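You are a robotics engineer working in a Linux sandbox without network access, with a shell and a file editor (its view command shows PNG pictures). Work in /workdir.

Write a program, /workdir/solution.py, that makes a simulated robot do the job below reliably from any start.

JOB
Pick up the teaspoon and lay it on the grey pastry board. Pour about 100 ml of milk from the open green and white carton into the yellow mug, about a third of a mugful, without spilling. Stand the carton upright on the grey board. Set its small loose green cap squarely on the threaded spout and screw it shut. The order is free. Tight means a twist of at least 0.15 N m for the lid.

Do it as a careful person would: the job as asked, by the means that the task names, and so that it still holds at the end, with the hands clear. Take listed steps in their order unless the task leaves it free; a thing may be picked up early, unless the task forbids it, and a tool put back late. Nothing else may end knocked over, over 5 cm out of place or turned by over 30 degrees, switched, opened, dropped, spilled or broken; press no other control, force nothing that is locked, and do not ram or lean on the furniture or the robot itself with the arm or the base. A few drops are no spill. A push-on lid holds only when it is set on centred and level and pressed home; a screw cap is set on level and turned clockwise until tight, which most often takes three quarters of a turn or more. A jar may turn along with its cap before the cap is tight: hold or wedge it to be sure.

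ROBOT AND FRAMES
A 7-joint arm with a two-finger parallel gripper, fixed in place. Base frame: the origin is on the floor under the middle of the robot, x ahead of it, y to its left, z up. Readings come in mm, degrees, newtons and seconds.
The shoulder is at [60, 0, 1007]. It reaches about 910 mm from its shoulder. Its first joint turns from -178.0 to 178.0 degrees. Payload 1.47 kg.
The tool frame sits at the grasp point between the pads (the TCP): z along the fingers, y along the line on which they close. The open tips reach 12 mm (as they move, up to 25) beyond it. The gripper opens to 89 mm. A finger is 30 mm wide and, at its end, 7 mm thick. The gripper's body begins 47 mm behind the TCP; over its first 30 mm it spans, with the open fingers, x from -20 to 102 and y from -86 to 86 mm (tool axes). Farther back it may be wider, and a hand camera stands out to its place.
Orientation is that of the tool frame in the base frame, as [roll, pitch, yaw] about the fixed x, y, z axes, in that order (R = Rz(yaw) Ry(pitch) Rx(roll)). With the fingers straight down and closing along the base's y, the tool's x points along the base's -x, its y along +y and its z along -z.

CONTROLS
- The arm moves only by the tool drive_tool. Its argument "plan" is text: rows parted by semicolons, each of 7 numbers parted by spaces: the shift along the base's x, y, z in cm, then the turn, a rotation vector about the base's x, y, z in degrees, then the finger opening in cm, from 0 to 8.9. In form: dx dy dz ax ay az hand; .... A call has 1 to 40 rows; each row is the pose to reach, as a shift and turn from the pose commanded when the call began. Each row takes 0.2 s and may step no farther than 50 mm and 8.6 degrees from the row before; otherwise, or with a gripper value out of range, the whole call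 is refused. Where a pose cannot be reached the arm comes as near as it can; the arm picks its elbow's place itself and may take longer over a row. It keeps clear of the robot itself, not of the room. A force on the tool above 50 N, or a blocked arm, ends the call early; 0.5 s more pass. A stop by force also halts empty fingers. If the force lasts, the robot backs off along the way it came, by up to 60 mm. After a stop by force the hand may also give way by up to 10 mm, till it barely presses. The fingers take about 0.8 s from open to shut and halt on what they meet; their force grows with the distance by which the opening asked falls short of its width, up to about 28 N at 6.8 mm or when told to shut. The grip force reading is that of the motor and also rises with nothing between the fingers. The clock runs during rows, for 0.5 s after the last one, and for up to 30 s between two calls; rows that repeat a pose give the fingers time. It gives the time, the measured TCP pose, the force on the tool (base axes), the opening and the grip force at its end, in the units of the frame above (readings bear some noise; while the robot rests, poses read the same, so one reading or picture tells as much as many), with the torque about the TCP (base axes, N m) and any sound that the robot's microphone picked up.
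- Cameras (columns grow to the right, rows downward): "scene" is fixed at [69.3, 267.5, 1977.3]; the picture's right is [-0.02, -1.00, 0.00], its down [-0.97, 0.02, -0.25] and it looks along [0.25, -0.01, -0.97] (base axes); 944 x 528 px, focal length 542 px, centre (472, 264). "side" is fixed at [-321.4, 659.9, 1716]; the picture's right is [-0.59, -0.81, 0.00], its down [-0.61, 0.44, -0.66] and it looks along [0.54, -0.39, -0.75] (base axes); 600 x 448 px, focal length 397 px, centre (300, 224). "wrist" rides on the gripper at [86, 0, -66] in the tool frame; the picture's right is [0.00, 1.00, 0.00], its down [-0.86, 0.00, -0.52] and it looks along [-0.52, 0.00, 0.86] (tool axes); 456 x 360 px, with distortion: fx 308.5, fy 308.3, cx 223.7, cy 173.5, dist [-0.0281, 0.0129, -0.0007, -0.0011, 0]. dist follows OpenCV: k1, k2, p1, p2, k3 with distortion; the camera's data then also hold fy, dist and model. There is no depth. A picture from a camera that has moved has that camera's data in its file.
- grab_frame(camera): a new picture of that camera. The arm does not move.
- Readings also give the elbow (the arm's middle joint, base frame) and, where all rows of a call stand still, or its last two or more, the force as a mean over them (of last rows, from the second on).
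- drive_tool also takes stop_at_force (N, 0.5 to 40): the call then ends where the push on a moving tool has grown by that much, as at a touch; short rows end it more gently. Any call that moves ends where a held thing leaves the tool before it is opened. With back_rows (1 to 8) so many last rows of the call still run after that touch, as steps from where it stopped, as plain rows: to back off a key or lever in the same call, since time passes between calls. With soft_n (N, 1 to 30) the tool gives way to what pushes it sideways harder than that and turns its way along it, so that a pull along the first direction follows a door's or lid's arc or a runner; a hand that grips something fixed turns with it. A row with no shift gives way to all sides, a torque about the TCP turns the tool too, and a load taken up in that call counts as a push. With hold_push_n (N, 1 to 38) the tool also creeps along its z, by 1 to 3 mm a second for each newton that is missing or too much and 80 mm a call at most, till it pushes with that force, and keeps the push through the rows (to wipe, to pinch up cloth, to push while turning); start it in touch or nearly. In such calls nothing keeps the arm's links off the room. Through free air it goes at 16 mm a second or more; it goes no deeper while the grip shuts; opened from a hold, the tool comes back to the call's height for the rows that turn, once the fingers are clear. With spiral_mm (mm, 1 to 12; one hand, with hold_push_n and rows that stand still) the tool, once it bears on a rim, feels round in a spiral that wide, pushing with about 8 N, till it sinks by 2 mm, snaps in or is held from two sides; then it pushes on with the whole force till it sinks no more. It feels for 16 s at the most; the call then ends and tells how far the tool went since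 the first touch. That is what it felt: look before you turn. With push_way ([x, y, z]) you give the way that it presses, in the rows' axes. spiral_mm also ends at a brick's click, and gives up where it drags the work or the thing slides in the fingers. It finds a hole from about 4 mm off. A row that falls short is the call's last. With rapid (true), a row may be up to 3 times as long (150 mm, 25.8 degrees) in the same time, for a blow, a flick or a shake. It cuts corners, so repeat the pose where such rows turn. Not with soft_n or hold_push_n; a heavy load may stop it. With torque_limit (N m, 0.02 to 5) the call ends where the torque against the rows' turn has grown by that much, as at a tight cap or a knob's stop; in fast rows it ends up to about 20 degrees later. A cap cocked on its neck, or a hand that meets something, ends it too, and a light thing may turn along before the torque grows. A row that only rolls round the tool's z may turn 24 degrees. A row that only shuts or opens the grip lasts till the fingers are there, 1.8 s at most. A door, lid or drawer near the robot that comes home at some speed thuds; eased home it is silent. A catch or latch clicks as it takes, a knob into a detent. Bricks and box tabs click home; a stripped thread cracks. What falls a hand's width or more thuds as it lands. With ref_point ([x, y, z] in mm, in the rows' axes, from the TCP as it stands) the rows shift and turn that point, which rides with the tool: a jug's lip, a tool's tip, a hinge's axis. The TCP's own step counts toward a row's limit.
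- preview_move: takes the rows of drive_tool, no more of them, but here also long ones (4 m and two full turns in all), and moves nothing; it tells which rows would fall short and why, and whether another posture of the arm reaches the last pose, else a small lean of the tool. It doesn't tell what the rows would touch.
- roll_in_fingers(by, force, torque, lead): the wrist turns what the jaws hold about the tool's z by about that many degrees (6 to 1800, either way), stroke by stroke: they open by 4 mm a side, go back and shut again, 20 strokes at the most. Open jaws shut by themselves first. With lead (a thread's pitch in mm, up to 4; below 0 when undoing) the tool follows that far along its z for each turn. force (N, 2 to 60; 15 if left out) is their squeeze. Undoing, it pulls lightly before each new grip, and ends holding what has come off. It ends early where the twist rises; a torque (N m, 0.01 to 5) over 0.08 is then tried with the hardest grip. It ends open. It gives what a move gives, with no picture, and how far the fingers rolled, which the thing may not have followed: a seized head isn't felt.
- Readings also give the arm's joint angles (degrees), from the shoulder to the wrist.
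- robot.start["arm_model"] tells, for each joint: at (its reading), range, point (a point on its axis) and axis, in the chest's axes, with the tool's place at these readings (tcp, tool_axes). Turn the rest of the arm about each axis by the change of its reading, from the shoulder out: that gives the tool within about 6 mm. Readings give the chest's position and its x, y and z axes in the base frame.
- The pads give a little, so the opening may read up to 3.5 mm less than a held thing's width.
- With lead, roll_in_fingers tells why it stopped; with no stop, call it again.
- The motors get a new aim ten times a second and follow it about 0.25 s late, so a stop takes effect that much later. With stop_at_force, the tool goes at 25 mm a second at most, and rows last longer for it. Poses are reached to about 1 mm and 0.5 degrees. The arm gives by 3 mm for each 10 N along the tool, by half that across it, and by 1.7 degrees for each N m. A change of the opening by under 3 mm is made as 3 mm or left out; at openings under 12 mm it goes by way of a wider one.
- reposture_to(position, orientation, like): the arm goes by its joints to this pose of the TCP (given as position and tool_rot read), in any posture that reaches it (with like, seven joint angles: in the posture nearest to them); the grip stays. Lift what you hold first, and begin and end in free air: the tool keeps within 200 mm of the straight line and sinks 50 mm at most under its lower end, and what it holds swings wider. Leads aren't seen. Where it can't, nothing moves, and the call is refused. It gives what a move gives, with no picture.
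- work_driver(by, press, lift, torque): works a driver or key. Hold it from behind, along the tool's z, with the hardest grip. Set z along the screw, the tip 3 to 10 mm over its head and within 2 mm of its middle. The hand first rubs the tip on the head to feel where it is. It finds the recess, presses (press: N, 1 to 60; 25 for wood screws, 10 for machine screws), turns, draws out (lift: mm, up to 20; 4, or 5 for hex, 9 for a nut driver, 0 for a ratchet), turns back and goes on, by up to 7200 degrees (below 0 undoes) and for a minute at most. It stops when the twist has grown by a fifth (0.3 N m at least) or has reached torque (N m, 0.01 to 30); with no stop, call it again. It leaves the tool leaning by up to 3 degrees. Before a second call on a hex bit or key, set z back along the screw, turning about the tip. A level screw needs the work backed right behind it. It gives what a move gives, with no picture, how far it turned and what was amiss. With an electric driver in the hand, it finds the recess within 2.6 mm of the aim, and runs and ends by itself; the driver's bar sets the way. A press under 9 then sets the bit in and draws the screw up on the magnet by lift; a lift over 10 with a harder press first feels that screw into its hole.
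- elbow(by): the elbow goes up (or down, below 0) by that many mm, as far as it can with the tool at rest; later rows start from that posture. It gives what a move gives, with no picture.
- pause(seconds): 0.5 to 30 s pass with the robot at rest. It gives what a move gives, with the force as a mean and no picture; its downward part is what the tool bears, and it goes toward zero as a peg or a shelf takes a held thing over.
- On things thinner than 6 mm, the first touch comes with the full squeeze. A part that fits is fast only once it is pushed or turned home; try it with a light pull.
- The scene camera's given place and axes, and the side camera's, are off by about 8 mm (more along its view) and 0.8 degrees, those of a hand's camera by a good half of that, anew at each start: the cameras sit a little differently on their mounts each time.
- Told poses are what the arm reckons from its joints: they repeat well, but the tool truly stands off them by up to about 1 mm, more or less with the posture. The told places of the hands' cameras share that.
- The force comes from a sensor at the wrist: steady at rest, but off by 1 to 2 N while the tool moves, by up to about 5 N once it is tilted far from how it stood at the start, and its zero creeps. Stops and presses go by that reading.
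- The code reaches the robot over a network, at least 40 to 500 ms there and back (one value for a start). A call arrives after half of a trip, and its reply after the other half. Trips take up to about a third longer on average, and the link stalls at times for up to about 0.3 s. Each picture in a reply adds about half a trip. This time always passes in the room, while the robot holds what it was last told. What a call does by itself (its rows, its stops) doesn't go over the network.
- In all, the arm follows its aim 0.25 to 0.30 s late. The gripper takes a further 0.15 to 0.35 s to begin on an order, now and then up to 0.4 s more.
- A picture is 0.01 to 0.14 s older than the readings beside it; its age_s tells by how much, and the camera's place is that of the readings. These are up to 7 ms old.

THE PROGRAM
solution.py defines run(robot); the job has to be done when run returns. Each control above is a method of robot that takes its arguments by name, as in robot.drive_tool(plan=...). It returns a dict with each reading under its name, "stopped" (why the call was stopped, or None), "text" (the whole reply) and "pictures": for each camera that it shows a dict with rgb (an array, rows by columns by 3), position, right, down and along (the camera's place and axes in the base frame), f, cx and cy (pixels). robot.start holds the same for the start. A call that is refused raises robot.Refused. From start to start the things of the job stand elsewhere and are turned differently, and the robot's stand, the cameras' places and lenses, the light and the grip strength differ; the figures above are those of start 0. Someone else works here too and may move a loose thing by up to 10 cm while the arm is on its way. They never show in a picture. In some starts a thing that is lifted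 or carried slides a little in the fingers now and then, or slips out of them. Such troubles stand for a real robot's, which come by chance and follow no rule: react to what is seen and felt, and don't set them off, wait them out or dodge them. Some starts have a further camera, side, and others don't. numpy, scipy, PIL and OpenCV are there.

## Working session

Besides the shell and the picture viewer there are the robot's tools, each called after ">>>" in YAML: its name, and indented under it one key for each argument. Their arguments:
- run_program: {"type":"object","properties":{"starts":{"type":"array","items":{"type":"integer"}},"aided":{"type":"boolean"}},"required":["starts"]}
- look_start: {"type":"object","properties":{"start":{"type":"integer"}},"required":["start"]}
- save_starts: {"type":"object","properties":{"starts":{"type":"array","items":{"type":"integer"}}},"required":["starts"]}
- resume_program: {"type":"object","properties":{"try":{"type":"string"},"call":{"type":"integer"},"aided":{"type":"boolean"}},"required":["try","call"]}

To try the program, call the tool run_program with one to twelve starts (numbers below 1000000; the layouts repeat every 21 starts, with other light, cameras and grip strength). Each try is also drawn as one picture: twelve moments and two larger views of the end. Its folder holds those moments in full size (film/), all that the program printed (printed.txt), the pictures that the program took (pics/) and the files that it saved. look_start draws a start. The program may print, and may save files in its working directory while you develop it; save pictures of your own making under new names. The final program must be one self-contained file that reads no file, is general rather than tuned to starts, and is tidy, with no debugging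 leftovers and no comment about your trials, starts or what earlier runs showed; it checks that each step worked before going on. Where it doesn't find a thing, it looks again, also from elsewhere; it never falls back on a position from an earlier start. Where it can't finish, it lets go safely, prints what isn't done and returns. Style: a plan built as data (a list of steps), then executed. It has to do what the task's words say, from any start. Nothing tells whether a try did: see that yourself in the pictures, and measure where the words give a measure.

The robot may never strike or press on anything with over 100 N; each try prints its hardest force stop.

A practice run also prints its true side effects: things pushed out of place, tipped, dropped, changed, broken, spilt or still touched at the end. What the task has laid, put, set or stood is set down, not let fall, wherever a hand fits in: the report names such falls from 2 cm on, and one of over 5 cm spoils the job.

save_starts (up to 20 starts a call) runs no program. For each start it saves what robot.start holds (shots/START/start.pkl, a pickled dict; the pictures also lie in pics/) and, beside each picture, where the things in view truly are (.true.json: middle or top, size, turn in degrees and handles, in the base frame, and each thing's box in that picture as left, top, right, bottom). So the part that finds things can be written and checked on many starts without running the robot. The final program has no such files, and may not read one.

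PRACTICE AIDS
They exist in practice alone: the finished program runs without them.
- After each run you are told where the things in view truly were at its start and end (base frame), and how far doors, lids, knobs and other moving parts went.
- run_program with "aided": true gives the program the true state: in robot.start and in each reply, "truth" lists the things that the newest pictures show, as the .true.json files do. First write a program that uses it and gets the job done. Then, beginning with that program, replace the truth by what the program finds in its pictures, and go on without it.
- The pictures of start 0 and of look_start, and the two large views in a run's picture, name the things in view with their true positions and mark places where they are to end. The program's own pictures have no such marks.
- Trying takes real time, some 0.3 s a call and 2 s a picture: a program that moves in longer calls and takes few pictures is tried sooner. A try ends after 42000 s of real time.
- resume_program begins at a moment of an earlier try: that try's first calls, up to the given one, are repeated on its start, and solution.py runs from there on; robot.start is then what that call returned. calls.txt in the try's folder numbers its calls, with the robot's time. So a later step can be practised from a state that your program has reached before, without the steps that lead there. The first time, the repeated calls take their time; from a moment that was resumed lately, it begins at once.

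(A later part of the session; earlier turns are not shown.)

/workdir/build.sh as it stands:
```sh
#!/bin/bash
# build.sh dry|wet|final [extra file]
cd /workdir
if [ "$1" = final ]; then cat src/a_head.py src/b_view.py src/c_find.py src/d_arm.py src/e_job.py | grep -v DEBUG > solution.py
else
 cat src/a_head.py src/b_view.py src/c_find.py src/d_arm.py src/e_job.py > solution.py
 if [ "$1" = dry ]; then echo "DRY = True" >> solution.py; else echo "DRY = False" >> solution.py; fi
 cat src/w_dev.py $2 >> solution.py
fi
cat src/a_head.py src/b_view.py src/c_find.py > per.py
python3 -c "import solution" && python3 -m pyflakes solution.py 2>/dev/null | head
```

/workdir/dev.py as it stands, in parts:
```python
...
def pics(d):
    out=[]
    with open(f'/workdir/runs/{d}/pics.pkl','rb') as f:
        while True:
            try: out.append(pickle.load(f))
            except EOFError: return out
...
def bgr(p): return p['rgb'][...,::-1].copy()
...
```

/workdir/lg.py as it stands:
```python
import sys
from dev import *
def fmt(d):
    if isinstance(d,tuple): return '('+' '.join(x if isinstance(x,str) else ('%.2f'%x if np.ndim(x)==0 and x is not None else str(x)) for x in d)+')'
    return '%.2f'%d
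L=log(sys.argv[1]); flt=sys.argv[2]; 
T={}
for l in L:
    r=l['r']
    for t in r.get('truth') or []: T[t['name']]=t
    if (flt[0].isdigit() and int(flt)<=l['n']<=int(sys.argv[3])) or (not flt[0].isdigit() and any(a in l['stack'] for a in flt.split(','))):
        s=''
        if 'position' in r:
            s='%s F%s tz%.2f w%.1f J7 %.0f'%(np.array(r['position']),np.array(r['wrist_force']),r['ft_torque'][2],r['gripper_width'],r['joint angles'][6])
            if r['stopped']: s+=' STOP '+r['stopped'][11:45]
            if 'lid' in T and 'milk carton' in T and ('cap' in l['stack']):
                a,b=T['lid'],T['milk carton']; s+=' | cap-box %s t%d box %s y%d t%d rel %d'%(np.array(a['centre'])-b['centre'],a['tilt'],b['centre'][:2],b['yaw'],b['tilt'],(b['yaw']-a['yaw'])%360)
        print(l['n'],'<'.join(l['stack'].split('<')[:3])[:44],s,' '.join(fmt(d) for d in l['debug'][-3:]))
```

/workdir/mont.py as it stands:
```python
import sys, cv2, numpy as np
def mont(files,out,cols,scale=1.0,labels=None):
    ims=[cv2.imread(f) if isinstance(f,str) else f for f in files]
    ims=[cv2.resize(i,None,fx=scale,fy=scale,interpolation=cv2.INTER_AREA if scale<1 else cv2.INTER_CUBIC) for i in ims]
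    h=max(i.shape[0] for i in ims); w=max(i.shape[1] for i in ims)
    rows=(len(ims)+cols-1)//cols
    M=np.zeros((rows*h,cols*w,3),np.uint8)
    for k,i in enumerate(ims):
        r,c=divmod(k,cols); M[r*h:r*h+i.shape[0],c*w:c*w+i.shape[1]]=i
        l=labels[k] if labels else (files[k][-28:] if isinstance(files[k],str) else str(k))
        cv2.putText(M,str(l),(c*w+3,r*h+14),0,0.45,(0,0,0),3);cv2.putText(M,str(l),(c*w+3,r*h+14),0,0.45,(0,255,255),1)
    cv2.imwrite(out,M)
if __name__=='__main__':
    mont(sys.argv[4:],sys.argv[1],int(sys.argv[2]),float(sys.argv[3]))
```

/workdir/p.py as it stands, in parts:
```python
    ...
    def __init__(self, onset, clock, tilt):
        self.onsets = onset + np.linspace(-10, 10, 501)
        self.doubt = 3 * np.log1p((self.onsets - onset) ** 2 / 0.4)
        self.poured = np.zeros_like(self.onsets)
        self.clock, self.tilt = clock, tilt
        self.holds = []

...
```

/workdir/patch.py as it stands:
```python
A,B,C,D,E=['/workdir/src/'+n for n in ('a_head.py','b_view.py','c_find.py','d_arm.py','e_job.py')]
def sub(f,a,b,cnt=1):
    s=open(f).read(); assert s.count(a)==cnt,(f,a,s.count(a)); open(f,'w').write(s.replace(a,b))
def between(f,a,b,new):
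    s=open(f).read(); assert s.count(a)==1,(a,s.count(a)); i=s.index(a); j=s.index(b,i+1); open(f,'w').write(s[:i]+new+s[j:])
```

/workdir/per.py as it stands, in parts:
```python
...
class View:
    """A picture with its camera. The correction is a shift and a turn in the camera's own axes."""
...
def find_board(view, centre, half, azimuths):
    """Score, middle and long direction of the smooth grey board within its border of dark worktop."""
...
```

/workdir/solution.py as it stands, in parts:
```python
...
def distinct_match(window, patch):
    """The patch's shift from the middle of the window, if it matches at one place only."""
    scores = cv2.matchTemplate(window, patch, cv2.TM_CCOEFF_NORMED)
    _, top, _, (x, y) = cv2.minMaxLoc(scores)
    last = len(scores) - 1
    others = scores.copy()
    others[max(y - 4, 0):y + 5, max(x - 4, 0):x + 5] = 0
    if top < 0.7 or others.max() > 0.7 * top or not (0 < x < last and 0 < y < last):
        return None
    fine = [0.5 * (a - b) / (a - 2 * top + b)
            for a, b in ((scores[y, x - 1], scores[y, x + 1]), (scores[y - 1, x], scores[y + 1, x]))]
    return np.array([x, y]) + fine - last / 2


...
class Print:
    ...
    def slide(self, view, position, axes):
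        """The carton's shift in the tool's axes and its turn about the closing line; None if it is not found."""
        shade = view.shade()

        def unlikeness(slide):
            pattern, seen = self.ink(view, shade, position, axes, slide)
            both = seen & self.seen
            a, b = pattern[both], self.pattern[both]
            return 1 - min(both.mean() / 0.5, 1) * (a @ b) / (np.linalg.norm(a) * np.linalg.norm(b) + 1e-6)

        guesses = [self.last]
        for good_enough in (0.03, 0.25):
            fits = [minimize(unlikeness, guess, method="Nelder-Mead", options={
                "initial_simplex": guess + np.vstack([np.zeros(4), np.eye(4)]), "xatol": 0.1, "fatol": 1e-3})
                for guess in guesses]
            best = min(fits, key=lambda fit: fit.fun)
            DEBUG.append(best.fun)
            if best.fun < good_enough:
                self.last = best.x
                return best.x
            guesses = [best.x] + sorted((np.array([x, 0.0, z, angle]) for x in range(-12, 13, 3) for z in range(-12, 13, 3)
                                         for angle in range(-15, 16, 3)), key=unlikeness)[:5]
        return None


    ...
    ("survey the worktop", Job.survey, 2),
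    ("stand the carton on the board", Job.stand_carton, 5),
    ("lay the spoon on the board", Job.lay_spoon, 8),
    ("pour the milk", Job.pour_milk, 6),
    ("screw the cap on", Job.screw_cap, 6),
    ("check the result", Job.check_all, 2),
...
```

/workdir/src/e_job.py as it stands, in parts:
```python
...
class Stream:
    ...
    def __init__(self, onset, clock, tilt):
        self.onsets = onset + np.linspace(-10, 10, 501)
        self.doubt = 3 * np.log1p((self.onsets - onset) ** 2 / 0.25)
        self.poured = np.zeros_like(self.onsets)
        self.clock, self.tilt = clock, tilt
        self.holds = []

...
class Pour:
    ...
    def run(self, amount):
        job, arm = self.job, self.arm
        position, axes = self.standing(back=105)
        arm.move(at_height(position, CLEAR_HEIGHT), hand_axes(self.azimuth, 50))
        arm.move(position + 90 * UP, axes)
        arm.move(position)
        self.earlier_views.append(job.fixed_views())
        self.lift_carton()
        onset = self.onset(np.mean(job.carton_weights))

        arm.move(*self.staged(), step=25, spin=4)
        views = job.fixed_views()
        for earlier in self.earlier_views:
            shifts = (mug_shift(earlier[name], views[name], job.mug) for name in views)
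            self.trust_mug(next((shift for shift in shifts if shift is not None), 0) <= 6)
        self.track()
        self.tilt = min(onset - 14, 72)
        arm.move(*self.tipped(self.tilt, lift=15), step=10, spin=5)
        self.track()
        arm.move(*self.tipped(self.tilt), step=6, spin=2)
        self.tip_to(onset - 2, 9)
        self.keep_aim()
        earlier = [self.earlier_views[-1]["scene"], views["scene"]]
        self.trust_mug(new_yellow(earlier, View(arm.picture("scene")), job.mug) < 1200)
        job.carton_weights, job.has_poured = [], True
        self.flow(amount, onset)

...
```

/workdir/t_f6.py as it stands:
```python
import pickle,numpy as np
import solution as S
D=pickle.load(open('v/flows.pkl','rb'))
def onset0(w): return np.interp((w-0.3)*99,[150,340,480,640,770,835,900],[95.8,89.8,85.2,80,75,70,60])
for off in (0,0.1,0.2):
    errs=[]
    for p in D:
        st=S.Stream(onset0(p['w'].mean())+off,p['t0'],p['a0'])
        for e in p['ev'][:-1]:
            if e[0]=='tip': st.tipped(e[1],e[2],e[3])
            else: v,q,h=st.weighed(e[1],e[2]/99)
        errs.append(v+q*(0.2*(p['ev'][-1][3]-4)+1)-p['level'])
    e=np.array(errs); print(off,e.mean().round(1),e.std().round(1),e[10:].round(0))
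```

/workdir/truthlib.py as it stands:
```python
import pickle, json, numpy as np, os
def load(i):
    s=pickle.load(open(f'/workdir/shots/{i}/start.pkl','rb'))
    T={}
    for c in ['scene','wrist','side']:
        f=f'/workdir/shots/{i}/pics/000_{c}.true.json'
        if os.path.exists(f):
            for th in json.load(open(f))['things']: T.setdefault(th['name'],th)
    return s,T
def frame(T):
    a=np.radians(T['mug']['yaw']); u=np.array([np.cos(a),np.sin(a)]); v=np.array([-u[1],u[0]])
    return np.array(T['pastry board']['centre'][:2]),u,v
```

```bash
cd /workdir; python3 - <<'E'
from patch import *
sub(E,"np.log1p((self.onsets - onset) ** 2 / 0.25)","np.log1p((self.onsets - onset) ** 2 / 0.4)")
sub(E,"job.mug) < 1200)","job.mug) < 1000)")
E
./build.sh dry; python3 t_f6.py; python3 lg.py 026_start54 36 75 | cut -c1-150;  python3 lg.py 026_start10 38 66 | cut -c1-150
```

```text
0 1.7 9.5 [-13.  -7.   2.   7.   2.  -9.  -1. -10.  -9.   5.   2.  -5.  14.  27.  -5.  17.   5.]
0.1 0.4 9.4 [-14.  -9.   0.   5.   1. -11.  -3. -11.  -9.   4.   1.  -6.  13.  25.  -7.  16.   4.]
0.2 -0.9 9.4 [-15. -10.  -2.   4.  -1. -13.  -4. -13.  -9.   3.   0.  -7.  12.  23.  -8.  15.   3.]
36 move<lay_spoon [596.4 172.6 950.9] F[0.2 0.3 0.2] tz0.00 w23.5 J7 -93 
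37 hold_still<grip<lay_spoon [596.5 172.6 951.1] F[ 0.  -0.2  0.2] tz-0.01 w6.8 J7 -93 
38 lift_small<lay_spoon [596.6 172.4 995.5] F[ 0.1  0.2 -0.5] tz-0.01 w6.8 J7 -95 
39 move<rise<travel [ 587.2  169.  1150.5] F[-0.1  0.1 -0.2] tz-0.02 w6.8 J7 -100 
40 travel<lay_spoon [ 515.9  146.  1229.8] F[ 0.3 -0.1 -0.5] tz-0.01 w6.8 J7 -101 
41 move<unfold<travel [ 183.1  463.9 1229.8] F[0.1 0.1 0. ] tz-0.01 w0.0 J7 -70 
42 move<travel<lay_spoon [ 183.4  463.6 1229.7] F[ 0.2  0.1 -0.1] tz-0.01 w0.0 J7 -70 STOP row 1: the held thing left the too 
43 hold_still<grip<release_small [ 183.4  463.6 1229.7] F[ 0.2  0.1 -0.2] tz-0.01 w24.0 J7 -70 
44 travel<look<look_into_mug [ 182.3  459.  1229.7] F[ 0.1  0.1 -0.1] tz-0.01 w88.4 J7 -70 
45 unfold<travel<look [ 559.8  160.9 1230.2] F[-0.4  0.  -0.1] tz-0.02 w88.4 J7 -2 
46 move<travel<look [ 558.6  160.3 1149.9] F[-0.3 -0.1 -0.2] tz-0.01 w88.4 J7 -2 
47 move<travel<look [ 559.7  161.  1017.6] F[ 0.1 -0.3  0. ] tz0.02 w88.4 J7 -2 
48 look<look_into_mug<lay_spoon  
49 move<rise<travel [ 559.1  160.7 1150.3] F[ 0.  -0.3 -0.2] tz0.01 w88.4 J7 -2 0.91 (mug 0.83) (spoon 0.48)
50 move<travel<look [ 183.5  464.5 1150.3] F[0.3 0.  0. ] tz0.00 w88.4 J7 -14 
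51 move<travel<look [184.1 463.5 985.7] F[0.3 0.  0.1] tz0.00 w88.4 J7 -18 
52 look<sight_spoon<lay_spoon  
53 move<travel<lay_spoon [141.  514.4 947.8] F[0.  0.2 0.1] tz0.00 w24.0 J7 -46 (spoon 0.92)
54 move<lay_spoon [142.  514.4 902.5] F[0.2 0.  0.2] tz-0.01 w24.0 J7 -44 
55 move<lay_spoon [141.5 513.9 877.7] F[0.1 0.2 0. ] tz0.00 w24.0 J7 -43 
56 hold_still<grip<lay_spoon [141.5 513.9 877.7] F[0.2 0.4 0. ] tz0.00 w7.3 J7 -43 
57 lift_small<lay_spoon [141.1 514.4 922.9] F[ 0.3  0.3 -0.2] tz-0.01 w7.3 J7 -45 
58 move<travel<lay_spoon [194.2 502.2 905.5] F[0.  0.3 0. ] tz-0.01 w7.3 J7 -52 
59 move<travel<release_small [193.4 501.5 902. ] F[-0.4  0.  -0.3] tz0.00 w7.3 J7 -52 
60 lower_to_touch<set_down<release_small [194.  501.9 877.3] F[ 0.3 -0.1  0.8] tz0.00 w7.3 J7 -51 STOP row 13: the force on the tool chan 
61 hold_still<grip<release_small [194.  502.  877.3] F[-0.2  0.   0.1] tz-0.01 w24.0 J7 -51 
62 move<rise<let_go [ 193.2  501.5 1150. ] F[ 0.  -0.1 -0.3] tz-0.01 w24.0 J7 -54 
63 move<travel<look [183.9 464.4 985.8] F[ 0.  -0.2  0. ] tz-0.01 w88.4 J7 -19 
64 look<sight_spoon<check_spoon  
65 move<rise<let_go [ 183.7  464.4 1150.4] F[ 0.1 -0.3 -0.4] tz-0.01 w88.4 J7 -15 (spoon 0.95)
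66 fixed_views<pour_milk  
67 fixed_views<pour_milk  
68 move<travel<look [ 559.3  160.  1150. ] F[-0.2 -0.2 -0.1] tz-0.01 w88.4 J7 -3 
69 move<travel<look [ 559.4  161.6 1017.5] F[-0.2 -0.3 -0.4] tz0.00 w88.4 J7 -3 
70 look<look_into_mug<pour_milk  
71 move<travel<look [ 558.8  160.5 1018.5] F[-0.4 -0.2 -0.2] tz-0.01 w88.4 J7 -3 0.94 (mug 0.84) (spoon 0.46)
72 look<look_into_mug<measure_milk  
73 move<rise<travel [ 558.6  160.7 1149.9] F[-0.1  0.  -0.1] tz-0.02 w88.4 J7 -2 0.88 0.92 (mug 0.86)
74 move<travel<hover_over_carton [ 329.9  327.7 1150.6] F[ 0.3 -0.5  0.6] tz0.01 w88.4 J7 -30 
75 view<hover_over_carton<stand_carton  
38 move<rise<travel [ 585.3  169.9 1149.1] F[ 0.1  0.1 -0.2] tz0.00 w6.7 J7 -126 
39 move<travel<lay_spoon [ 193.8  502.1 1150.6] F[ 0.   0.1 -0.2] tz0.00 w6.7 J7 -62 
40 move<travel<lay_spoon [193.6 502.8 918.8] F[0.1 0.1 0.2] tz-0.01 w0.0 J7 -61 STOP row 10: the held thing left the to 
41 hold_still<grip<release_small [193.6 502.8 918.7] F[0.2 0.  0.1] tz-0.01 w24.0 J7 -61 
42 move<rise<let_go [ 193.4  502.7 1150. ] F[ 0.3  0.2 -0.2] tz0.00 w24.0 J7 -60 
43 move<travel<look [ 558.2  161.4 1150.1] F[0.3 0.2 0.4] tz-0.02 w88.3 J7 8 
44 move<travel<look [ 558.   161.1 1017.8] F[0.4 0.1 0.6] tz0.01 w88.3 J7 9 
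45 look<look_into_mug<lay_spoon  
46 move<rise<travel [ 557.8  161.7 1150.5] F[0.3 0.1 0.5] tz-0.01 w88.3 J7 9 1.15 (mug 0.81) (spoon 0.46)
47 move<travel<look [ 183.7  464.2 1149.9] F[-0.6  0.2 -0.5] tz-0.05 w88.3 J7 1 
48 move<travel<look [182.9 463.7 985.4] F[-0.4  0.3 -0.3] tz-0.04 w88.3 J7 1 
49 look<sight_spoon<lay_spoon  
50 move<travel<lay_spoon [202.6 532.4 948.7] F[0.1 0.1 0.1] tz-0.01 w23.7 J7 -55 (spoon 0.87)
51 move<lay_spoon [203.1 531.3 902.1] F[0.2 0.3 0.4] tz-0.01 w23.7 J7 -56 
52 move<lay_spoon [202.6 530.7 877.4] F[0.2 0.4 0.1] tz-0.01 w23.7 J7 -56 
53 hold_still<grip<lay_spoon [202.7 530.6 877.5] F[0.1 0.4 0.2] tz-0.01 w6.4 J7 -56 
54 lift_small<lay_spoon [202.4 531.1 922.2] F[ 0.2  0.3 -0.2] tz-0.02 w6.4 J7 -56 
55 move<travel<lay_spoon [193.2 501.8 906.8] F[ 0.   0.2 -0.1] tz-0.01 w6.4 J7 -61 
56 move<travel<release_small [193.5 502.8 901.3] F[0.  0.2 0. ] tz-0.01 w6.4 J7 -61 
57 lower_to_touch<set_down<release_small [193.7 503.7 890.4] F[0.1 0.3 1.4] tz0.00 w0.0 J7 -61 STOP row 7: the held thing left the too 
58 lower_to_touch<set_down<release_small [194.1 504.4 890.2] F[-0.2  0.5  1. ] tz0.01 w0.0 J7 -61 STOP row 3: the force on the tool chang 
59 hold_still<grip<release_small [194.1 504.4 890.2] F[-0.1  0.3  0.2] tz-0.01 w24.0 J7 -61 
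60 move<rise<let_go [ 194.1  503.7 1149.2] F[0.  0.4 0. ] tz-0.01 w24.0 J7 -60 
61 move<travel<look [182.3 464.4 986.4] F[-0.7  0.4 -0.3] tz-0.06 w88.3 J7 0 
62 look<sight_spoon<check_spoon  
63 move<rise<let_go [ 183.   464.3 1150.5] F[-0.6  0.1 -0.5] tz-0.05 w88.3 J7 0 (spoon 0.89)
64 fixed_views<pour_milk  
65 fixed_views<pour_milk  
66 move<travel<look [ 558.   161.3 1149.7] F[0.2 0.5 0.4] tz-0.04 w88.3 J7 7 
```

```bash
cd /workdir; python3 - <<'E'
from patch import *
sub(E,'Job.lay_spoon, 8)','Job.lay_spoon, 10)')
sub(E,'Job.pour_milk, 6)','Job.pour_milk, 10)')
sub(E,'Job.screw_cap, 6)','Job.screw_cap, 8)')
sub(E,'Job.stand_carton, 5)','Job.stand_carton, 6)')
between(C,"            guesses = [best.x] + sorted(","        return None\n",'''            trials = [np.array([x, 0.0, z, angle])
                      for x in range(-12, 13, 3) for z in range(-12, 13, 3) for angle in range(-15, 16, 3)]
            guesses = [best.x] + sorted(trials, key=unlikeness)[:5]
''')
E
./build.sh final; awk 'length>120{print FILENAME": "FNR": "length}' solution.py; wc solution.py; python3 -m pyflakes solution.py; python3 -m pycodestyle --max-line-length=120 solution.py | head
./build.sh dry
```

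```text
 1434  7960 68190 solution.py
python3.13: No module named pyflakes
python3.13: No module named pycodestyle
```

>>> run_program:
  starts: [43,44,45,48,50,51,53,55,57,58,59,60]
  aided: true

```text
start 43: the program ran to its end; ended at 331 s after 148 calls; force stops 0; side effects: none; picture: runs/027_start43/film.png
truly, at the start (base frame, mm): teaspoon middle [597.0, 174.0, 935.0], turned -45.0 degrees; pastry board middle [240.0, 446.0, 848.0], turned -45.0 degrees; milk carton middle [426.0, 197.0, 961.0], turned -62.0 degrees; mug middle [611.0, 160.0, 887.0], turned -45.0 degrees; lid middle [474.0, 92.0, 850.0], turned -45.0 degrees; bread box lid middle [509.0, 530.0, 983.0], turned to -0.0 degrees (shut 0.0, open 92.0)
truly, at the end (base frame, mm): teaspoon middle [192.0, 503.0, 859.0], turned -45.0 degrees; pastry board middle [240.0, 446.0, 848.0], turned -45.0 degrees; milk carton middle [333.0, 330.0, 968.0], turned -121.0 degrees; mug middle [611.0, 160.0, 887.0], turned -45.0 degrees; lid middle [333.0, 330.0, 1083.0], turned -91.0 degrees; bread box lid middle [509.0, 530.0, 983.0], turned to -0.0 degrees (shut 0.0, open 92.0)
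truly, parts that move: bread box lid turns from 0 (shut) to 92 (open) degrees: -0 at the start, -0 to -0 on the way, -0 at the end; wine cart drawer slides from 0 (shut) to 328 (open) mm: 0 at the start, 0 to 0 on the way, 0 at the end
milk in the mug: about 100 ml
[148 331s] check the result ok carton [-0.2 -1.8] mug [-0.5 -0.1] spoon [-3.   3.6] turned 268
all done

start 44: the program ran to its end; ended at 322 s after 144 calls; force stops 0; side effects: none; picture: runs/027_start44/film.png
truly, at the start (base frame, mm): teaspoon middle [597.0, 174.0, 935.0], turned -45.0 degrees; pastry board middle [240.0, 446.0, 848.0], turned -45.0 degrees; milk carton middle [440.0, 192.0, 961.0], turned 117.0 degrees; mug middle [611.0, 160.0, 887.0], turned -45.0 degrees
truly, at the end (base frame, mm): teaspoon middle [199.0, 498.0, 859.0], turned -46.0 degrees; pastry board middle [240.0, 446.0, 848.0], turned -45.0 degrees; milk carton middle [332.0, 322.0, 968.0], turned 55.0 degrees; mug middle [611.0, 160.0, 887.0], turned -45.0 degrees; lid middle [332.0, 322.0, 1083.0], turned -99.0 degrees; bread box lid middle [509.0, 530.0, 983.0], turned to -0.0 degrees (shut 0.0, open 92.0)
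truly, parts that move: bread box lid turns from 0 (shut) to 92 (open) degrees: -0 at the start, -0 to -0 on the way, -0 at the end; wine cart drawer slides from 0 (shut) to 328 (open) mm: 0 at the start, 0 to 0 on the way, 0 at the end
milk in the mug: about 100 ml
[144 322s] check the result ok carton [ 0.1 -2.3] mug [-0.1  0. ] spoon [-2.1  2.9] turned 271
all done

start 45: the program ran to its end; ended at 343 s after 153 calls; force stops 0; side effects: none; picture: runs/027_start45/film.png
truly, at the start (base frame, mm): teaspoon middle [138.0, -562.0, 935.0], turned -135.0 degrees; pastry board middle [410.0, -205.0, 848.0], turned -135.0 degrees; milk carton middle [136.0, -419.0, 961.0], turned 149.0 degrees; mug middle [125.0, -575.0, 887.0], turned -135.0 degrees; lid middle [57.0, -438.0, 850.0], turned -135.0 degrees
truly, at the end (base frame, mm): teaspoon middle [463.0, -158.0, 859.0], turned -136.0 degrees; pastry board middle [410.0, -205.0, 848.0], turned -135.0 degrees; milk carton middle [286.0, -295.0, 968.0], turned 154.0 degrees; mug middle [125.0, -575.0, 887.0], turned -135.0 degrees; lid middle [286.0, -295.0, 1083.0], turned 170.0 degrees; bread box lid middle [495.0, -474.0, 983.0], turned to -0.0 degrees (shut 0.0, open 92.0)
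truly, parts that move: bread box lid turns from 0 (shut) to 92 (open) degrees: -0 at the start, -0 to -0 on the way, -0 at the end; wine cart drawer slides from 0 (shut) to 328 (open) mm: 0 at the start, 0 to 0 on the way, 0 at the end
  REFUSED 0 reposture_to unfold<locate_board it found no way there; nothing moved
  REFUSED 36 reposture_to unfold<travel<lay_spoon it found no way there; nothing moved
milk in the mug: about 100 ml
[151 343s] check the result ok carton [0.  0.2] mug [-0.1 -0.9] spoon [1.5 0.2] turned 263
all done

start 48: the program ran to its end; ended at 295 s after 147 calls; force stops 0; side effects: none; picture: runs/027_start48/film.png
truly, at the start (base frame, mm): teaspoon middle [597.0, 174.0, 935.0], turned -45.0 degrees; pastry board middle [240.0, 446.0, 848.0], turned -45.0 degrees; milk carton middle [460.0, 208.0, 961.0], turned 30.0 degrees; mug middle [611.0, 160.0, 887.0], turned -45.0 degrees; lid middle [474.0, 92.0, 850.0], turned -45.0 degrees
truly, at the end (base frame, mm): teaspoon middle [201.0, 499.0, 859.0], turned -48.0 degrees; pastry board middle [240.0, 446.0, 848.0], turned -45.0 degrees; milk carton middle [334.0, 321.0, 968.0], turned 29.0 degrees; mug middle [611.0, 160.0, 887.0], turned -45.0 degrees; lid middle [334.0, 321.0, 1083.0], turned -116.0 degrees; bread box lid middle [509.0, 530.0, 983.0], turned to -0.0 degrees (shut 0.0, open 92.0)
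truly, parts that move: bread box lid turns from 0 (shut) to 92 (open) degrees: -0 at the start, -0 to -0 on the way, -0 at the end; wine cart drawer slides from 0 (shut) to 328 (open) mm: 0 at the start, 0 to 0 on the way, 0 at the end
milk in the mug: about 100 ml
[147 295s] check the result ok carton [-0.4  0.7] mug [ 0.2 -0.1] spoon [-2.4  3.4] turned 295
all done

start 50: the program ran to its end; ended at 299 s after 151 calls; force stops 0; side effects: none; picture: runs/027_start50/film.png
truly, at the start (base frame, mm): teaspoon middle [633.0, 209.0, 935.0], turned -45.0 degrees; pastry board middle [276.0, 481.0, 848.0], turned -45.0 degrees; milk carton middle [479.0, 218.0, 961.0], turned 151.0 degrees; mug middle [646.0, 196.0, 887.0], turned -45.0 degrees; bread box lid middle [544.0, 566.0, 983.0], turned to -0.0 degrees (shut 0.0, open 92.0)
truly, at the end (base frame, mm): teaspoon middle [228.0, 538.0, 859.0], turned -46.0 degrees; pastry board middle [276.0, 481.0, 848.0], turned -45.0 degrees; milk carton middle [365.0, 362.0, 968.0], turned 63.0 degrees; mug middle [646.0, 196.0, 887.0], turned -45.0 degrees; lid middle [365.0, 362.0, 1083.0], turned -86.0 degrees; bread box lid middle [544.0, 566.0, 983.0], turned to -0.0 degrees (shut 0.0, open 92.0)
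truly, parts that move: bread box lid turns from 0 (shut) to 92 (open) degrees: -0 at the start, -0 to -0 on the way, -0 at the end; wine cart drawer slides from 0 (shut) to 328 (open) mm: 0 at the start, 0 to 0 on the way, 0 at the end
milk in the mug: about 100 ml
[151 299s] check the result ok carton [-1.2  0.1] mug [ 0.8 -0.5] spoon [-1.8  5.4] turned 261
all done

start 51: the program ran to its end; ended at 291 s after 143 calls; force stops 0; side effects: none; picture: runs/027_start51/film.png
truly, at the start (base frame, mm): teaspoon middle [597.0, 174.0, 935.0], turned -45.0 degrees; pastry board middle [240.0, 445.0, 848.0], turned -45.0 degrees; milk carton middle [453.0, 207.0, 961.0], turned -19.0 degrees; mug middle [611.0, 160.0, 887.0], turned -45.0 degrees
truly, at the end (base frame, mm): teaspoon middle [200.0, 502.0, 859.0], turned -49.0 degrees; pastry board middle [240.0, 446.0, 848.0], turned -45.0 degrees; milk carton middle [334.0, 323.0, 968.0], turned -140.0 degrees; mug middle [611.0, 160.0, 887.0], turned -45.0 degrees; lid middle [334.0, 323.0, 1083.0], turned -111.0 degrees; bread box lid middle [509.0, 530.0, 983.0], turned to -0.0 degrees (shut 0.0, open 92.0)
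truly, parts that move: bread box lid turns from 0 (shut) to 92 (open) degrees: -0 at the start, -0 to -0 on the way, -0 at the end; wine cart drawer slides from 0 (shut) to 328 (open) mm: 0 at the start, 0 to 0 on the way, 0 at the end
milk in the mug: about 100 ml
[143 291s] check the result ok carton [1.8 0.1] mug [ 1.4 -0.1] spoon [-3.1  4.1] turned 286
all done

start 53: the program ran to its end; ended at 294 s after 145 calls; force stops 0; side effects: none; picture: runs/027_start53/film.png
truly, at the start (base frame, mm): teaspoon middle [633.0, 138.0, 935.0], turned -45.0 degrees; pastry board middle [276.0, 410.0, 848.0], turned -45.0 degrees; milk carton middle [473.0, 162.0, 961.0], turned 131.0 degrees; mug middle [646.0, 125.0, 887.0], turned -45.0 degrees
truly, at the end (base frame, mm): teaspoon middle [228.0, 463.0, 859.0], turned -46.0 degrees; pastry board middle [276.0, 410.0, 848.0], turned -45.0 degrees; milk carton middle [361.0, 290.0, 968.0], turned 63.0 degrees; mug middle [646.0, 125.0, 887.0], turned -45.0 degrees; lid middle [361.0, 290.0, 1083.0], turned -89.0 degrees; bread box lid middle [544.0, 495.0, 983.0], turned to -0.0 degrees (shut 0.0, open 92.0)
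truly, parts that move: bread box lid turns from 0 (shut) to 92 (open) degrees: -0 at the start, -0 to -0 on the way, -0 at the end; wine cart drawer slides from 0 (shut) to 328 (open) mm: 0 at the start, 0 to 0 on the way, 0 at the end
milk in the mug: about 100 ml
[145 294s] check the result ok carton [-0.7 -1. ] mug [ 0.1 -1.1] spoon [-3.3  3.9] turned 262
all done

start 55: the program ran to its end; ended at 59 s after 37 calls; force stops 0; side effects: none; picture: runs/027_start55/film.png
truly, at the start (base frame, mm): teaspoon middle [597.0, 174.0, 935.0], turned -45.0 degrees; pastry board middle [240.0, 446.0, 848.0], turned -45.0 degrees; milk carton middle [434.0, 197.0, 961.0], turned 115.0 degrees; mug middle [611.0, 160.0, 887.0], turned -45.0 degrees; bread box lid middle [509.0, 530.0, 983.0], turned to -0.0 degrees (shut 0.0, open 92.0)
truly, at the end (base frame, mm): teaspoon middle [597.0, 174.0, 935.0], turned -45.0 degrees; pastry board middle [240.0, 446.0, 848.0], turned -45.0 degrees; milk carton middle [434.0, 197.0, 961.0], turned 115.0 degrees; mug middle [611.0, 160.0, 887.0], turned -45.0 degrees
truly, parts that move: bread box lid turns from 0 (shut) to 92 (open) degrees: -0 at the start, -0 to -0 on the way, -0 at the end
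find the board: the board is nowhere in sight
find the board: the board is nowhere in sight
[37 58s] find the board FAILED 
not done: find the board; survey the worktop; stand the carton on the board; lay the spoon on the board; pour the milk; screw the cap on; check the result

start 57: the program ran to its end; ended at 331 s after 159 calls; force stops 0; side effects: none; picture: runs/027_start57/film.png
truly, at the start (base frame, mm): teaspoon middle [633.0, 138.0, 935.0], turned -45.0 degrees; pastry board middle [276.0, 410.0, 848.0], turned -45.0 degrees; milk carton middle [443.0, 132.0, 961.0], turned -150.0 degrees; mug middle [646.0, 125.0, 887.0], turned -45.0 degrees; lid middle [509.0, 57.0, 850.0], turned -45.0 degrees
truly, at the end (base frame, mm): teaspoon middle [235.0, 465.0, 859.0], turned -48.0 degrees; pastry board middle [276.0, 410.0, 848.0], turned -45.0 degrees; milk carton middle [372.0, 287.0, 968.0], turned -162.0 degrees; mug middle [646.0, 125.0, 887.0], turned -45.0 degrees; lid middle [372.0, 287.0, 1083.0], turned -137.0 degrees; bread box lid middle [544.0, 495.0, 983.0], turned to -0.0 degrees (shut 0.0, open 92.0)
truly, parts that move: bread box lid turns from 0 (shut) to 92 (open) degrees: -0 at the start, -0 to -0 on the way, -0 at the end; wine cart drawer slides from 0 (shut) to 328 (open) mm: 0 at the start, 0 to 0 on the way, 0 at the end
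  stop 18 move<stand_carton stopped in row 8: the held thing left the tool; the commanded pose is now the measured one
stand the carton on the board: the carton did not come up
milk in the mug: about 100 ml
[159 331s] check the result ok carton [-0.4 -1.2] mug [ 0.2 -2.4] spoon [-2.3  1.7] turned 310
all done

start 58: the program ran to its end; ended at 338 s after 162 calls; force stops 0; side effects: none; picture: runs/027_start58/film.png
truly, at the start (base frame, mm): teaspoon middle [597.0, 174.0, 935.0], turned -45.0 degrees; pastry board middle [240.0, 446.0, 848.0], turned -45.0 degrees; milk carton middle [457.0, 197.0, 961.0], turned -86.0 degrees; mug middle [611.0, 160.0, 887.0], turned -45.0 degrees; lid middle [474.0, 92.0, 850.0], turned -45.0 degrees
truly, at the end (base frame, mm): teaspoon middle [197.0, 496.0, 859.0], turned -44.0 degrees; pastry board middle [240.0, 446.0, 848.0], turned -45.0 degrees; milk carton middle [335.0, 324.0, 968.0], turned -136.0 degrees; mug middle [611.0, 160.0, 887.0], turned -45.0 degrees; lid middle [335.0, 324.0, 1083.0], turned -103.0 degrees; bread box lid middle [509.0, 530.0, 983.0], turned to -0.0 degrees (shut 0.0, open 92.0)
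truly, parts that move: bread box lid turns from 0 (shut) to 92 (open) degrees: -0 at the start, -0 to -0 on the way, -0 at the end; wine cart drawer slides from 0 (shut) to 328 (open) mm: 0 at the start, 0 to 0 on the way, 0 at the end
  stop 37 move<travel<lay_spoon stopped in row 24: the held thing left the tool; the commanded pose is now the measured one
  heard 37 move<travel<lay_spoon thud
lay the spoon on the board: the spoon has not been laid on the board
milk in the mug: about 100 ml
[162 338s] check the result ok carton [ 0.7 -0.9] mug [ 0.7 -0.9] spoon [-2.4  2.4] turned 283
all done

start 59: the program ran to its end; ended at 302 s after 150 calls; force stops 0; side effects: none; picture: runs/027_start59/film.png
truly, at the start (base frame, mm): teaspoon middle [597.0, 174.0, 935.0], turned -45.0 degrees; pastry board middle [240.0, 445.0, 848.0], turned -45.0 degrees; milk carton middle [418.0, 185.0, 961.0], turned -68.0 degrees; mug middle [611.0, 160.0, 887.0], turned -45.0 degrees; lid middle [474.0, 92.0, 850.0], turned -45.0 degrees
truly, at the end (base frame, mm): teaspoon middle [196.0, 505.0, 859.0], turned -47.0 degrees; pastry board middle [241.0, 446.0, 848.0], turned -45.0 degrees; milk carton middle [329.0, 324.0, 968.0], turned -122.0 degrees; mug middle [611.0, 160.0, 887.0], turned -45.0 degrees; lid middle [329.0, 324.0, 1083.0], turned -92.0 degrees; bread box lid middle [509.0, 530.0, 983.0], turned to -0.0 degrees (shut 0.0, open 92.0)
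truly, parts that move: bread box lid turns from 0 (shut) to 92 (open) degrees: -0 at the start, -0 to -0 on the way, -0 at the end; wine cart drawer slides from 0 (shut) to 328 (open) mm: 0 at the start, 0 to 0 on the way, 0 at the end
milk in the mug: about 100 ml
[150 302s] check the result ok carton [-1.3 -2. ] mug [-0.9 -0.9] spoon [-2.   2.3] turned 265
all done

start 60: the program ran to its end; ended at 331 s after 162 calls; force stops 0; side effects: none; picture: runs/027_start60/film.png
truly, at the start (base frame, mm): teaspoon middle [633.0, 138.0, 935.0], turned -45.0 degrees; pastry board middle [276.0, 410.0, 848.0], turned -45.0 degrees; milk carton middle [436.0, 127.0, 961.0], turned 58.0 degrees; mug middle [646.0, 125.0, 887.0], turned -45.0 degrees
truly, at the end (base frame, mm): teaspoon middle [233.0, 466.0, 859.0], turned -50.0 degrees; pastry board middle [276.0, 410.0, 848.0], turned -45.0 degrees; milk carton middle [363.0, 290.0, 968.0], turned 41.0 degrees; mug middle [646.0, 125.0, 887.0], turned -45.0 degrees; lid middle [363.0, 290.0, 1083.0], turned -110.0 degrees; bread box lid middle [544.0, 495.0, 983.0], turned to -0.0 degrees (shut 0.0, open 92.0)
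truly, parts that move: bread box lid turns from 0 (shut) to 92 (open) degrees: -0 at the start, -0 to -0 on the way, -0 at the end; wine cart drawer slides from 0 (shut) to 328 (open) mm: 0 at the start, 0 to 0 on the way, 0 at the end
  stop 38 move<travel<lay_spoon stopped in row 11: the held thing left the tool; the commanded pose is now the measured one
lay the spoon on the board: the spoon has not been laid on the board
milk in the mug: about 100 ml
[162 331s] check the result ok carton [0.8 0. ] mug [ 0.6 -1. ] spoon [-1.6  3.6] turned 285
all done
```

```bash
cd /workdir; cat > t_b2.py <<'E'
from dev import *
import per,sys
d=sys.argv[1]; P=pics(d); T={}
for p in P: T.update(p['truth'])
b=np.array(T['pastry board']['centre']); ims=[]
for p in P[:10]:
    v=per.View(p); s,m,a=per.find_board(v,np.array([310,0,1007.]),600,range(0,180,5))
    s2,m2,a2=per.find_board(v,b,30,T['pastry board']['yaw']+np.arange(-3,4))
    print(p['n'],p['cam'],p['tag'][:30],'%.2f'%s,m,a,'| true place %.2f'%s2)
    ims.append(cv2.resize(bgr(p),(456,360)))
mont(ims[:8],'v/a.png',4,1.0)
E
python3 t_b2.py 027_start55; cat t_board.py
```

```text
0 scene start 1.29 [230. 450. 852.] 130 | true place 1.28
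0 wrist start 0.79 [230. 435. 852.] 135 | true place 0.79
0 side start 1.13 [260. 420. 852.] 135 | true place 1.12
3 wrist locate_board 0.96 [245. 445. 852.] 130 | true place 0.97
5 wrist locate_board 0.97 [245. 445. 852.] 130 | true place 0.97
7 wrist view<overviews<locate_board 0.34 [385. 290. 852.] 50 | true place 0.20
9 wrist view<overviews<locate_board 1.00 [490. 570. 852.] 135 | true place 0.91
11 wrist locate_board 0.86 [510. 555. 852.] 135 | true place 0.52
13 wrist view<overviews<locate_board 0.83 [240. 450. 852.] 130 | true place 0.83
15 wrist locate_board 0.96 [235. 440. 852.] 135 | true place 0.97
from dev import *
from per import *
from truthlib import load
import time
for i in range(40):
    s,T=load(i); v=View(s['pictures']['scene']); t=time.time()
    sc,p,a=find_board(v,np.array([450.,50,0]),450,np.arange(0,180,5)); t=time.time()-t
    print(i,'%.2f'%sc,(p-T['pastry board']['centre'])[:2],nearest_angle(a-T['mug']['yaw'],0,180),T['pastry board']['centre'][:2],'%.1fs'%t)
F=pickle.load(open('fixes.pkl','rb'))
for d in RUNS:
    P=pics(d); q=tag(P,'s1')[0]; T=q['truth']; c=np.array(T['pastry board']['centre']); ua=tag(P,'s2')[0]['truth']['mug']['yaw']
    sc,p,a=find_board(View(q,F[d][0]),c+[13,-22,0],60,ua+np.arange(-8,8.1,1)); print(d,'%.2f'%sc,(p-c)[:2],a-ua)
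```

View /workdir/v/a.png

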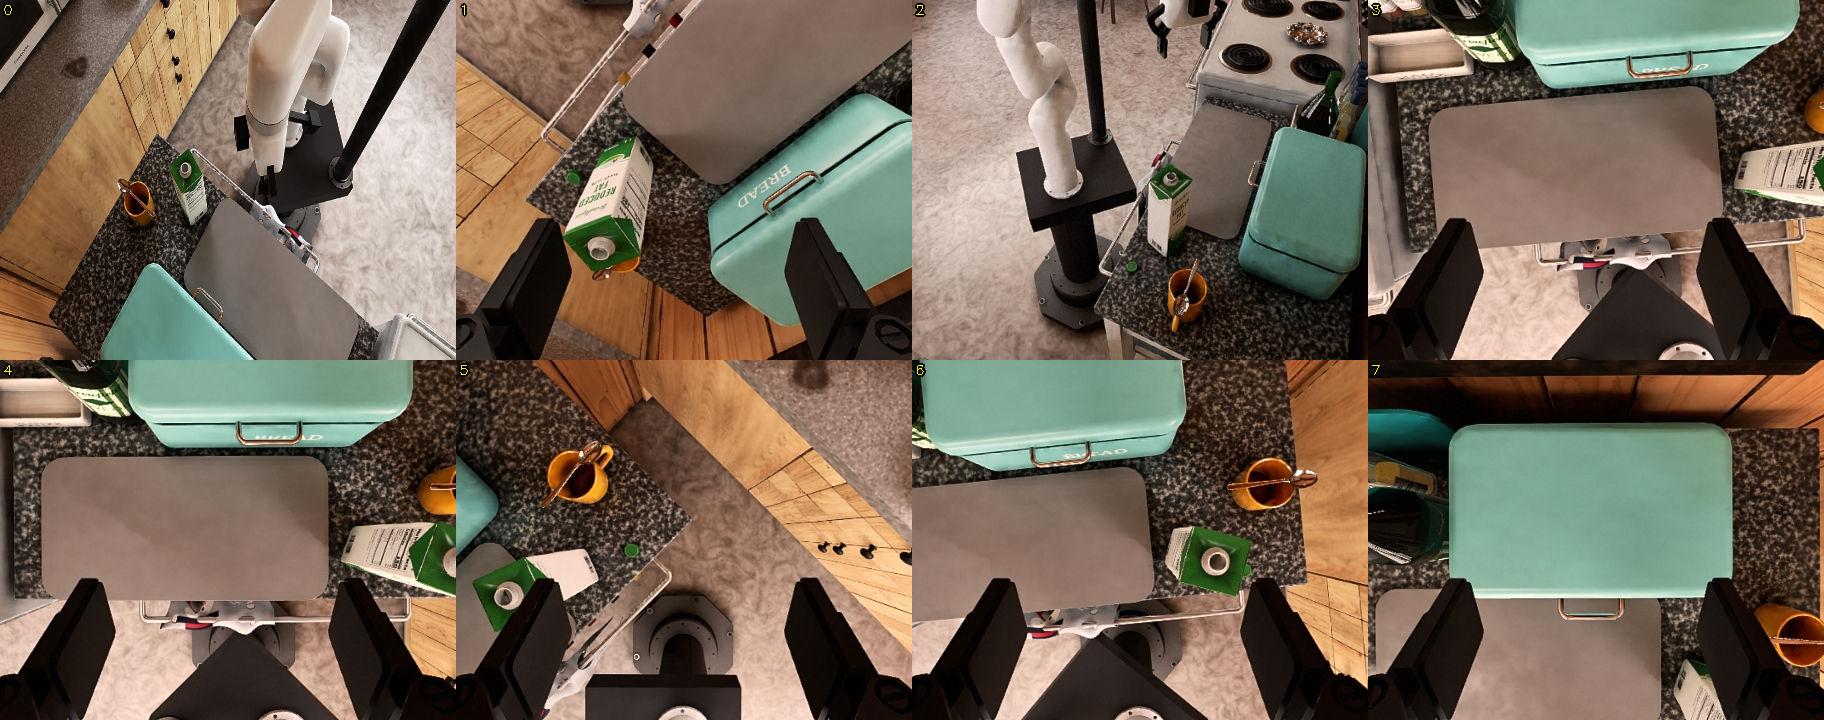

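>>> save_starts:
  starts: [61,62,63,64,65,66,67,68,69,70,71,72,73,74,75,76,77,78,79,80]

```text
shots/61: start.pkl, pics/000_scene.true.json, pics/000_wrist.true.json, pics/000_side.true.json
shots/62: start.pkl, pics/000_scene.true.json, pics/000_wrist.true.json, pics/000_side.true.json
shots/63: start.pkl, pics/000_scene.true.json, pics/000_wrist.true.json, pics/000_side.true.json
shots/64: start.pkl, pics/000_scene.true.json, pics/000_wrist.true.json, pics/000_side.true.json
shots/65: start.pkl, pics/000_scene.true.json, pics/000_wrist.true.json, pics/000_side.true.json
shots/66: start.pkl, pics/000_scene.true.json, pics/000_wrist.true.json, pics/000_side.true.json
shots/67: start.pkl, pics/000_scene.true.json, pics/000_wrist.true.json, pics/000_side.true.json
shots/68: start.pkl, pics/000_scene.true.json, pics/000_wrist.true.json, pics/000_side.true.json
shots/69: start.pkl, pics/000_scene.true.json, pics/000_wrist.true.json, pics/000_side.true.json
shots/70: start.pkl, pics/000_scene.true.json, pics/000_wrist.true.json, pics/000_side.true.json
shots/71: start.pkl, pics/000_scene.true.json, pics/000_wrist.true.json, pics/000_side.true.json
shots/72: start.pkl, pics/000_scene.true.json, pics/000_wrist.true.json, pics/000_side.true.json
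shots/73: start.pkl, pics/000_scene.true.json, pics/000_wrist.true.json, pics/000_side.true.json
shots/74: start.pkl, pics/000_scene.true.json, pics/000_wrist.true.json, pics/000_side.true.json
shots/75: start.pkl, pics/000_scene.true.json, pics/000_wrist.true.json, pics/000_side.true.json
shots/76: start.pkl, pics/000_scene.true.json, pics/000_wrist.true.json, pics/000_side.true.json
shots/77: start.pkl, pics/000_scene.true.json, pics/000_wrist.true.json, pics/000_side.true.json
shots/78: start.pkl, pics/000_scene.true.json, pics/000_wrist.true.json, pics/000_side.true.json
shots/79: start.pkl, pics/000_scene.true.json, pics/000_wrist.true.json, pics/000_side.true.json
shots/80: start.pkl, pics/000_scene.true.json, pics/000_wrist.true.json, pics/000_side.true.json
```

>>> save_starts:
  starts: [81,82,83,84,85,86,87,88,89,90,91,92,93,94,95,96,97,98,99,55]

```text
shots/81: start.pkl, pics/000_scene.true.json, pics/000_wrist.true.json, pics/000_side.true.json
shots/82: start.pkl, pics/000_scene.true.json, pics/000_wrist.true.json, pics/000_side.true.json
shots/83: start.pkl, pics/000_scene.true.json, pics/000_wrist.true.json, pics/000_side.true.json
shots/84: start.pkl, pics/000_scene.true.json, pics/000_wrist.true.json, pics/000_side.true.json
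shots/85: start.pkl, pics/000_scene.true.json, pics/000_wrist.true.json, pics/000_side.true.json
shots/86: start.pkl, pics/000_scene.true.json, pics/000_wrist.true.json, pics/000_side.true.json
shots/87: start.pkl, pics/000_scene.true.json, pics/000_wrist.true.json, pics/000_side.true.json
shots/88: start.pkl, pics/000_scene.true.json, pics/000_wrist.true.json, pics/000_side.true.json
shots/89: start.pkl, pics/000_scene.true.json, pics/000_wrist.true.json, pics/000_side.true.json
shots/90: start.pkl, pics/000_scene.true.json, pics/000_wrist.true.json, pics/000_side.true.json
shots/91: start.pkl, pics/000_scene.true.json, pics/000_wrist.true.json, pics/000_side.true.json
shots/92: start.pkl, pics/000_scene.true.json, pics/000_wrist.true.json, pics/000_side.true.json
shots/93: start.pkl, pics/000_scene.true.json, pics/000_wrist.true.json, pics/000_side.true.json
shots/94: start.pkl, pics/000_scene.true.json, pics/000_wrist.true.json, pics/000_side.true.json
shots/95: start.pkl, pics/000_scene.true.json, pics/000_wrist.true.json, pics/000_side.true.json
shots/96: start.pkl, pics/000_scene.true.json, pics/000_wrist.true.json, pics/000_side.true.json
shots/97: start.pkl, pics/000_scene.true.json, pics/000_wrist.true.json, pics/000_side.true.json
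shots/98: start.pkl, pics/000_scene.true.json, pics/000_wrist.true.json, pics/000_side.true.json
shots/99: start.pkl, pics/000_scene.true.json, pics/000_wrist.true.json, pics/000_side.true.json
shots/55: start.pkl, pics/000_scene.true.json, pics/000_wrist.true.json, pics/000_side.true.json
```

>>> save_starts:
  starts: [100,101,102,103,104,105,106,107,108,109,110,111,112,113,114,115,116,117,118,119]

```text
shots/100: start.pkl, pics/000_scene.true.json, pics/000_wrist.true.json, pics/000_side.true.json
shots/101: start.pkl, pics/000_scene.true.json, pics/000_wrist.true.json, pics/000_side.true.json
shots/102: start.pkl, pics/000_scene.true.json, pics/000_wrist.true.json, pics/000_side.true.json
shots/103: start.pkl, pics/000_scene.true.json, pics/000_wrist.true.json, pics/000_side.true.json
shots/104: start.pkl, pics/000_scene.true.json, pics/000_wrist.true.json, pics/000_side.true.json
shots/105: start.pkl, pics/000_scene.true.json, pics/000_wrist.true.json, pics/000_side.true.json
shots/106: start.pkl, pics/000_scene.true.json, pics/000_wrist.true.json, pics/000_side.true.json
shots/107: start.pkl, pics/000_scene.true.json, pics/000_wrist.true.json, pics/000_side.true.json
shots/108: start.pkl, pics/000_scene.true.json, pics/000_wrist.true.json, pics/000_side.true.json
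shots/109: start.pkl, pics/000_scene.true.json, pics/000_wrist.true.json, pics/000_side.true.json
shots/110: start.pkl, pics/000_scene.true.json, pics/000_wrist.true.json, pics/000_side.true.json
shots/111: start.pkl, pics/000_scene.true.json, pics/000_wrist.true.json, pics/000_side.true.json
shots/112: start.pkl, pics/000_scene.true.json, pics/000_wrist.true.json, pics/000_side.true.json
shots/113: start.pkl, pics/000_scene.true.json, pics/000_wrist.true.json, pics/000_side.true.json
shots/114: start.pkl, pics/000_scene.true.json, pics/000_wrist.true.json, pics/000_side.true.json
shots/115: start.pkl, pics/000_scene.true.json, pics/000_wrist.true.json, pics/000_side.true.json
shots/116: start.pkl, pics/000_scene.true.json, pics/000_wrist.true.json, pics/000_side.true.json
shots/117: start.pkl, pics/000_scene.true.json, pics/000_wrist.true.json, pics/000_side.true.json
shots/118: start.pkl, pics/000_scene.true.json, pics/000_wrist.true.json, pics/000_side.true.json
shots/119: start.pkl, pics/000_scene.true.json, pics/000_wrist.true.json, pics/000_side.true.json
```

>>> save_starts:
  starts: [120,121,122,123,124,125,126,127,128,129,130,131,132,133,134,135,136,137,138,139]

```text
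shots/120: start.pkl, pics/000_scene.true.json, pics/000_wrist.true.json, pics/000_side.true.json
shots/121: start.pkl, pics/000_scene.true.json, pics/000_wrist.true.json, pics/000_side.true.json
shots/122: start.pkl, pics/000_scene.true.json, pics/000_wrist.true.json, pics/000_side.true.json
shots/123: start.pkl, pics/000_scene.true.json, pics/000_wrist.true.json, pics/000_side.true.json
shots/124: start.pkl, pics/000_scene.true.json, pics/000_wrist.true.json, pics/000_side.true.json
shots/125: start.pkl, pics/000_scene.true.json, pics/000_wrist.true.json, pics/000_side.true.json
shots/126: start.pkl, pics/000_scene.true.json, pics/000_wrist.true.json, pics/000_side.true.json
shots/127: start.pkl, pics/000_scene.true.json, pics/000_wrist.true.json, pics/000_side.true.json
shots/128: start.pkl, pics/000_scene.true.json, pics/000_wrist.true.json, pics/000_side.true.json
shots/129: start.pkl, pics/000_scene.true.json, pics/000_wrist.true.json, pics/000_side.true.json
shots/130: start.pkl, pics/000_scene.true.json, pics/000_wrist.true.json, pics/000_side.true.json
shots/131: start.pkl, pics/000_scene.true.json, pics/000_wrist.true.json, pics/000_side.true.json
shots/132: start.pkl, pics/000_scene.true.json, pics/000_wrist.true.json, pics/000_side.true.json
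shots/133: start.pkl, pics/000_scene.true.json, pics/000_wrist.true.json, pics/000_side.true.json
shots/134: start.pkl, pics/000_scene.true.json, pics/000_wrist.true.json, pics/000_side.true.json
shots/135: start.pkl, pics/000_scene.true.json, pics/000_wrist.true.json, pics/000_side.true.json
shots/136: start.pkl, pics/000_scene.true.json, pics/000_wrist.true.json, pics/000_side.true.json
shots/137: start.pkl, pics/000_scene.true.json, pics/000_wrist.true.json, pics/000_side.true.json
shots/138: start.pkl, pics/000_scene.true.json, pics/000_wrist.true.json, pics/000_side.true.json
shots/139: start.pkl, pics/000_scene.true.json, pics/000_wrist.true.json, pics/000_side.true.json
```

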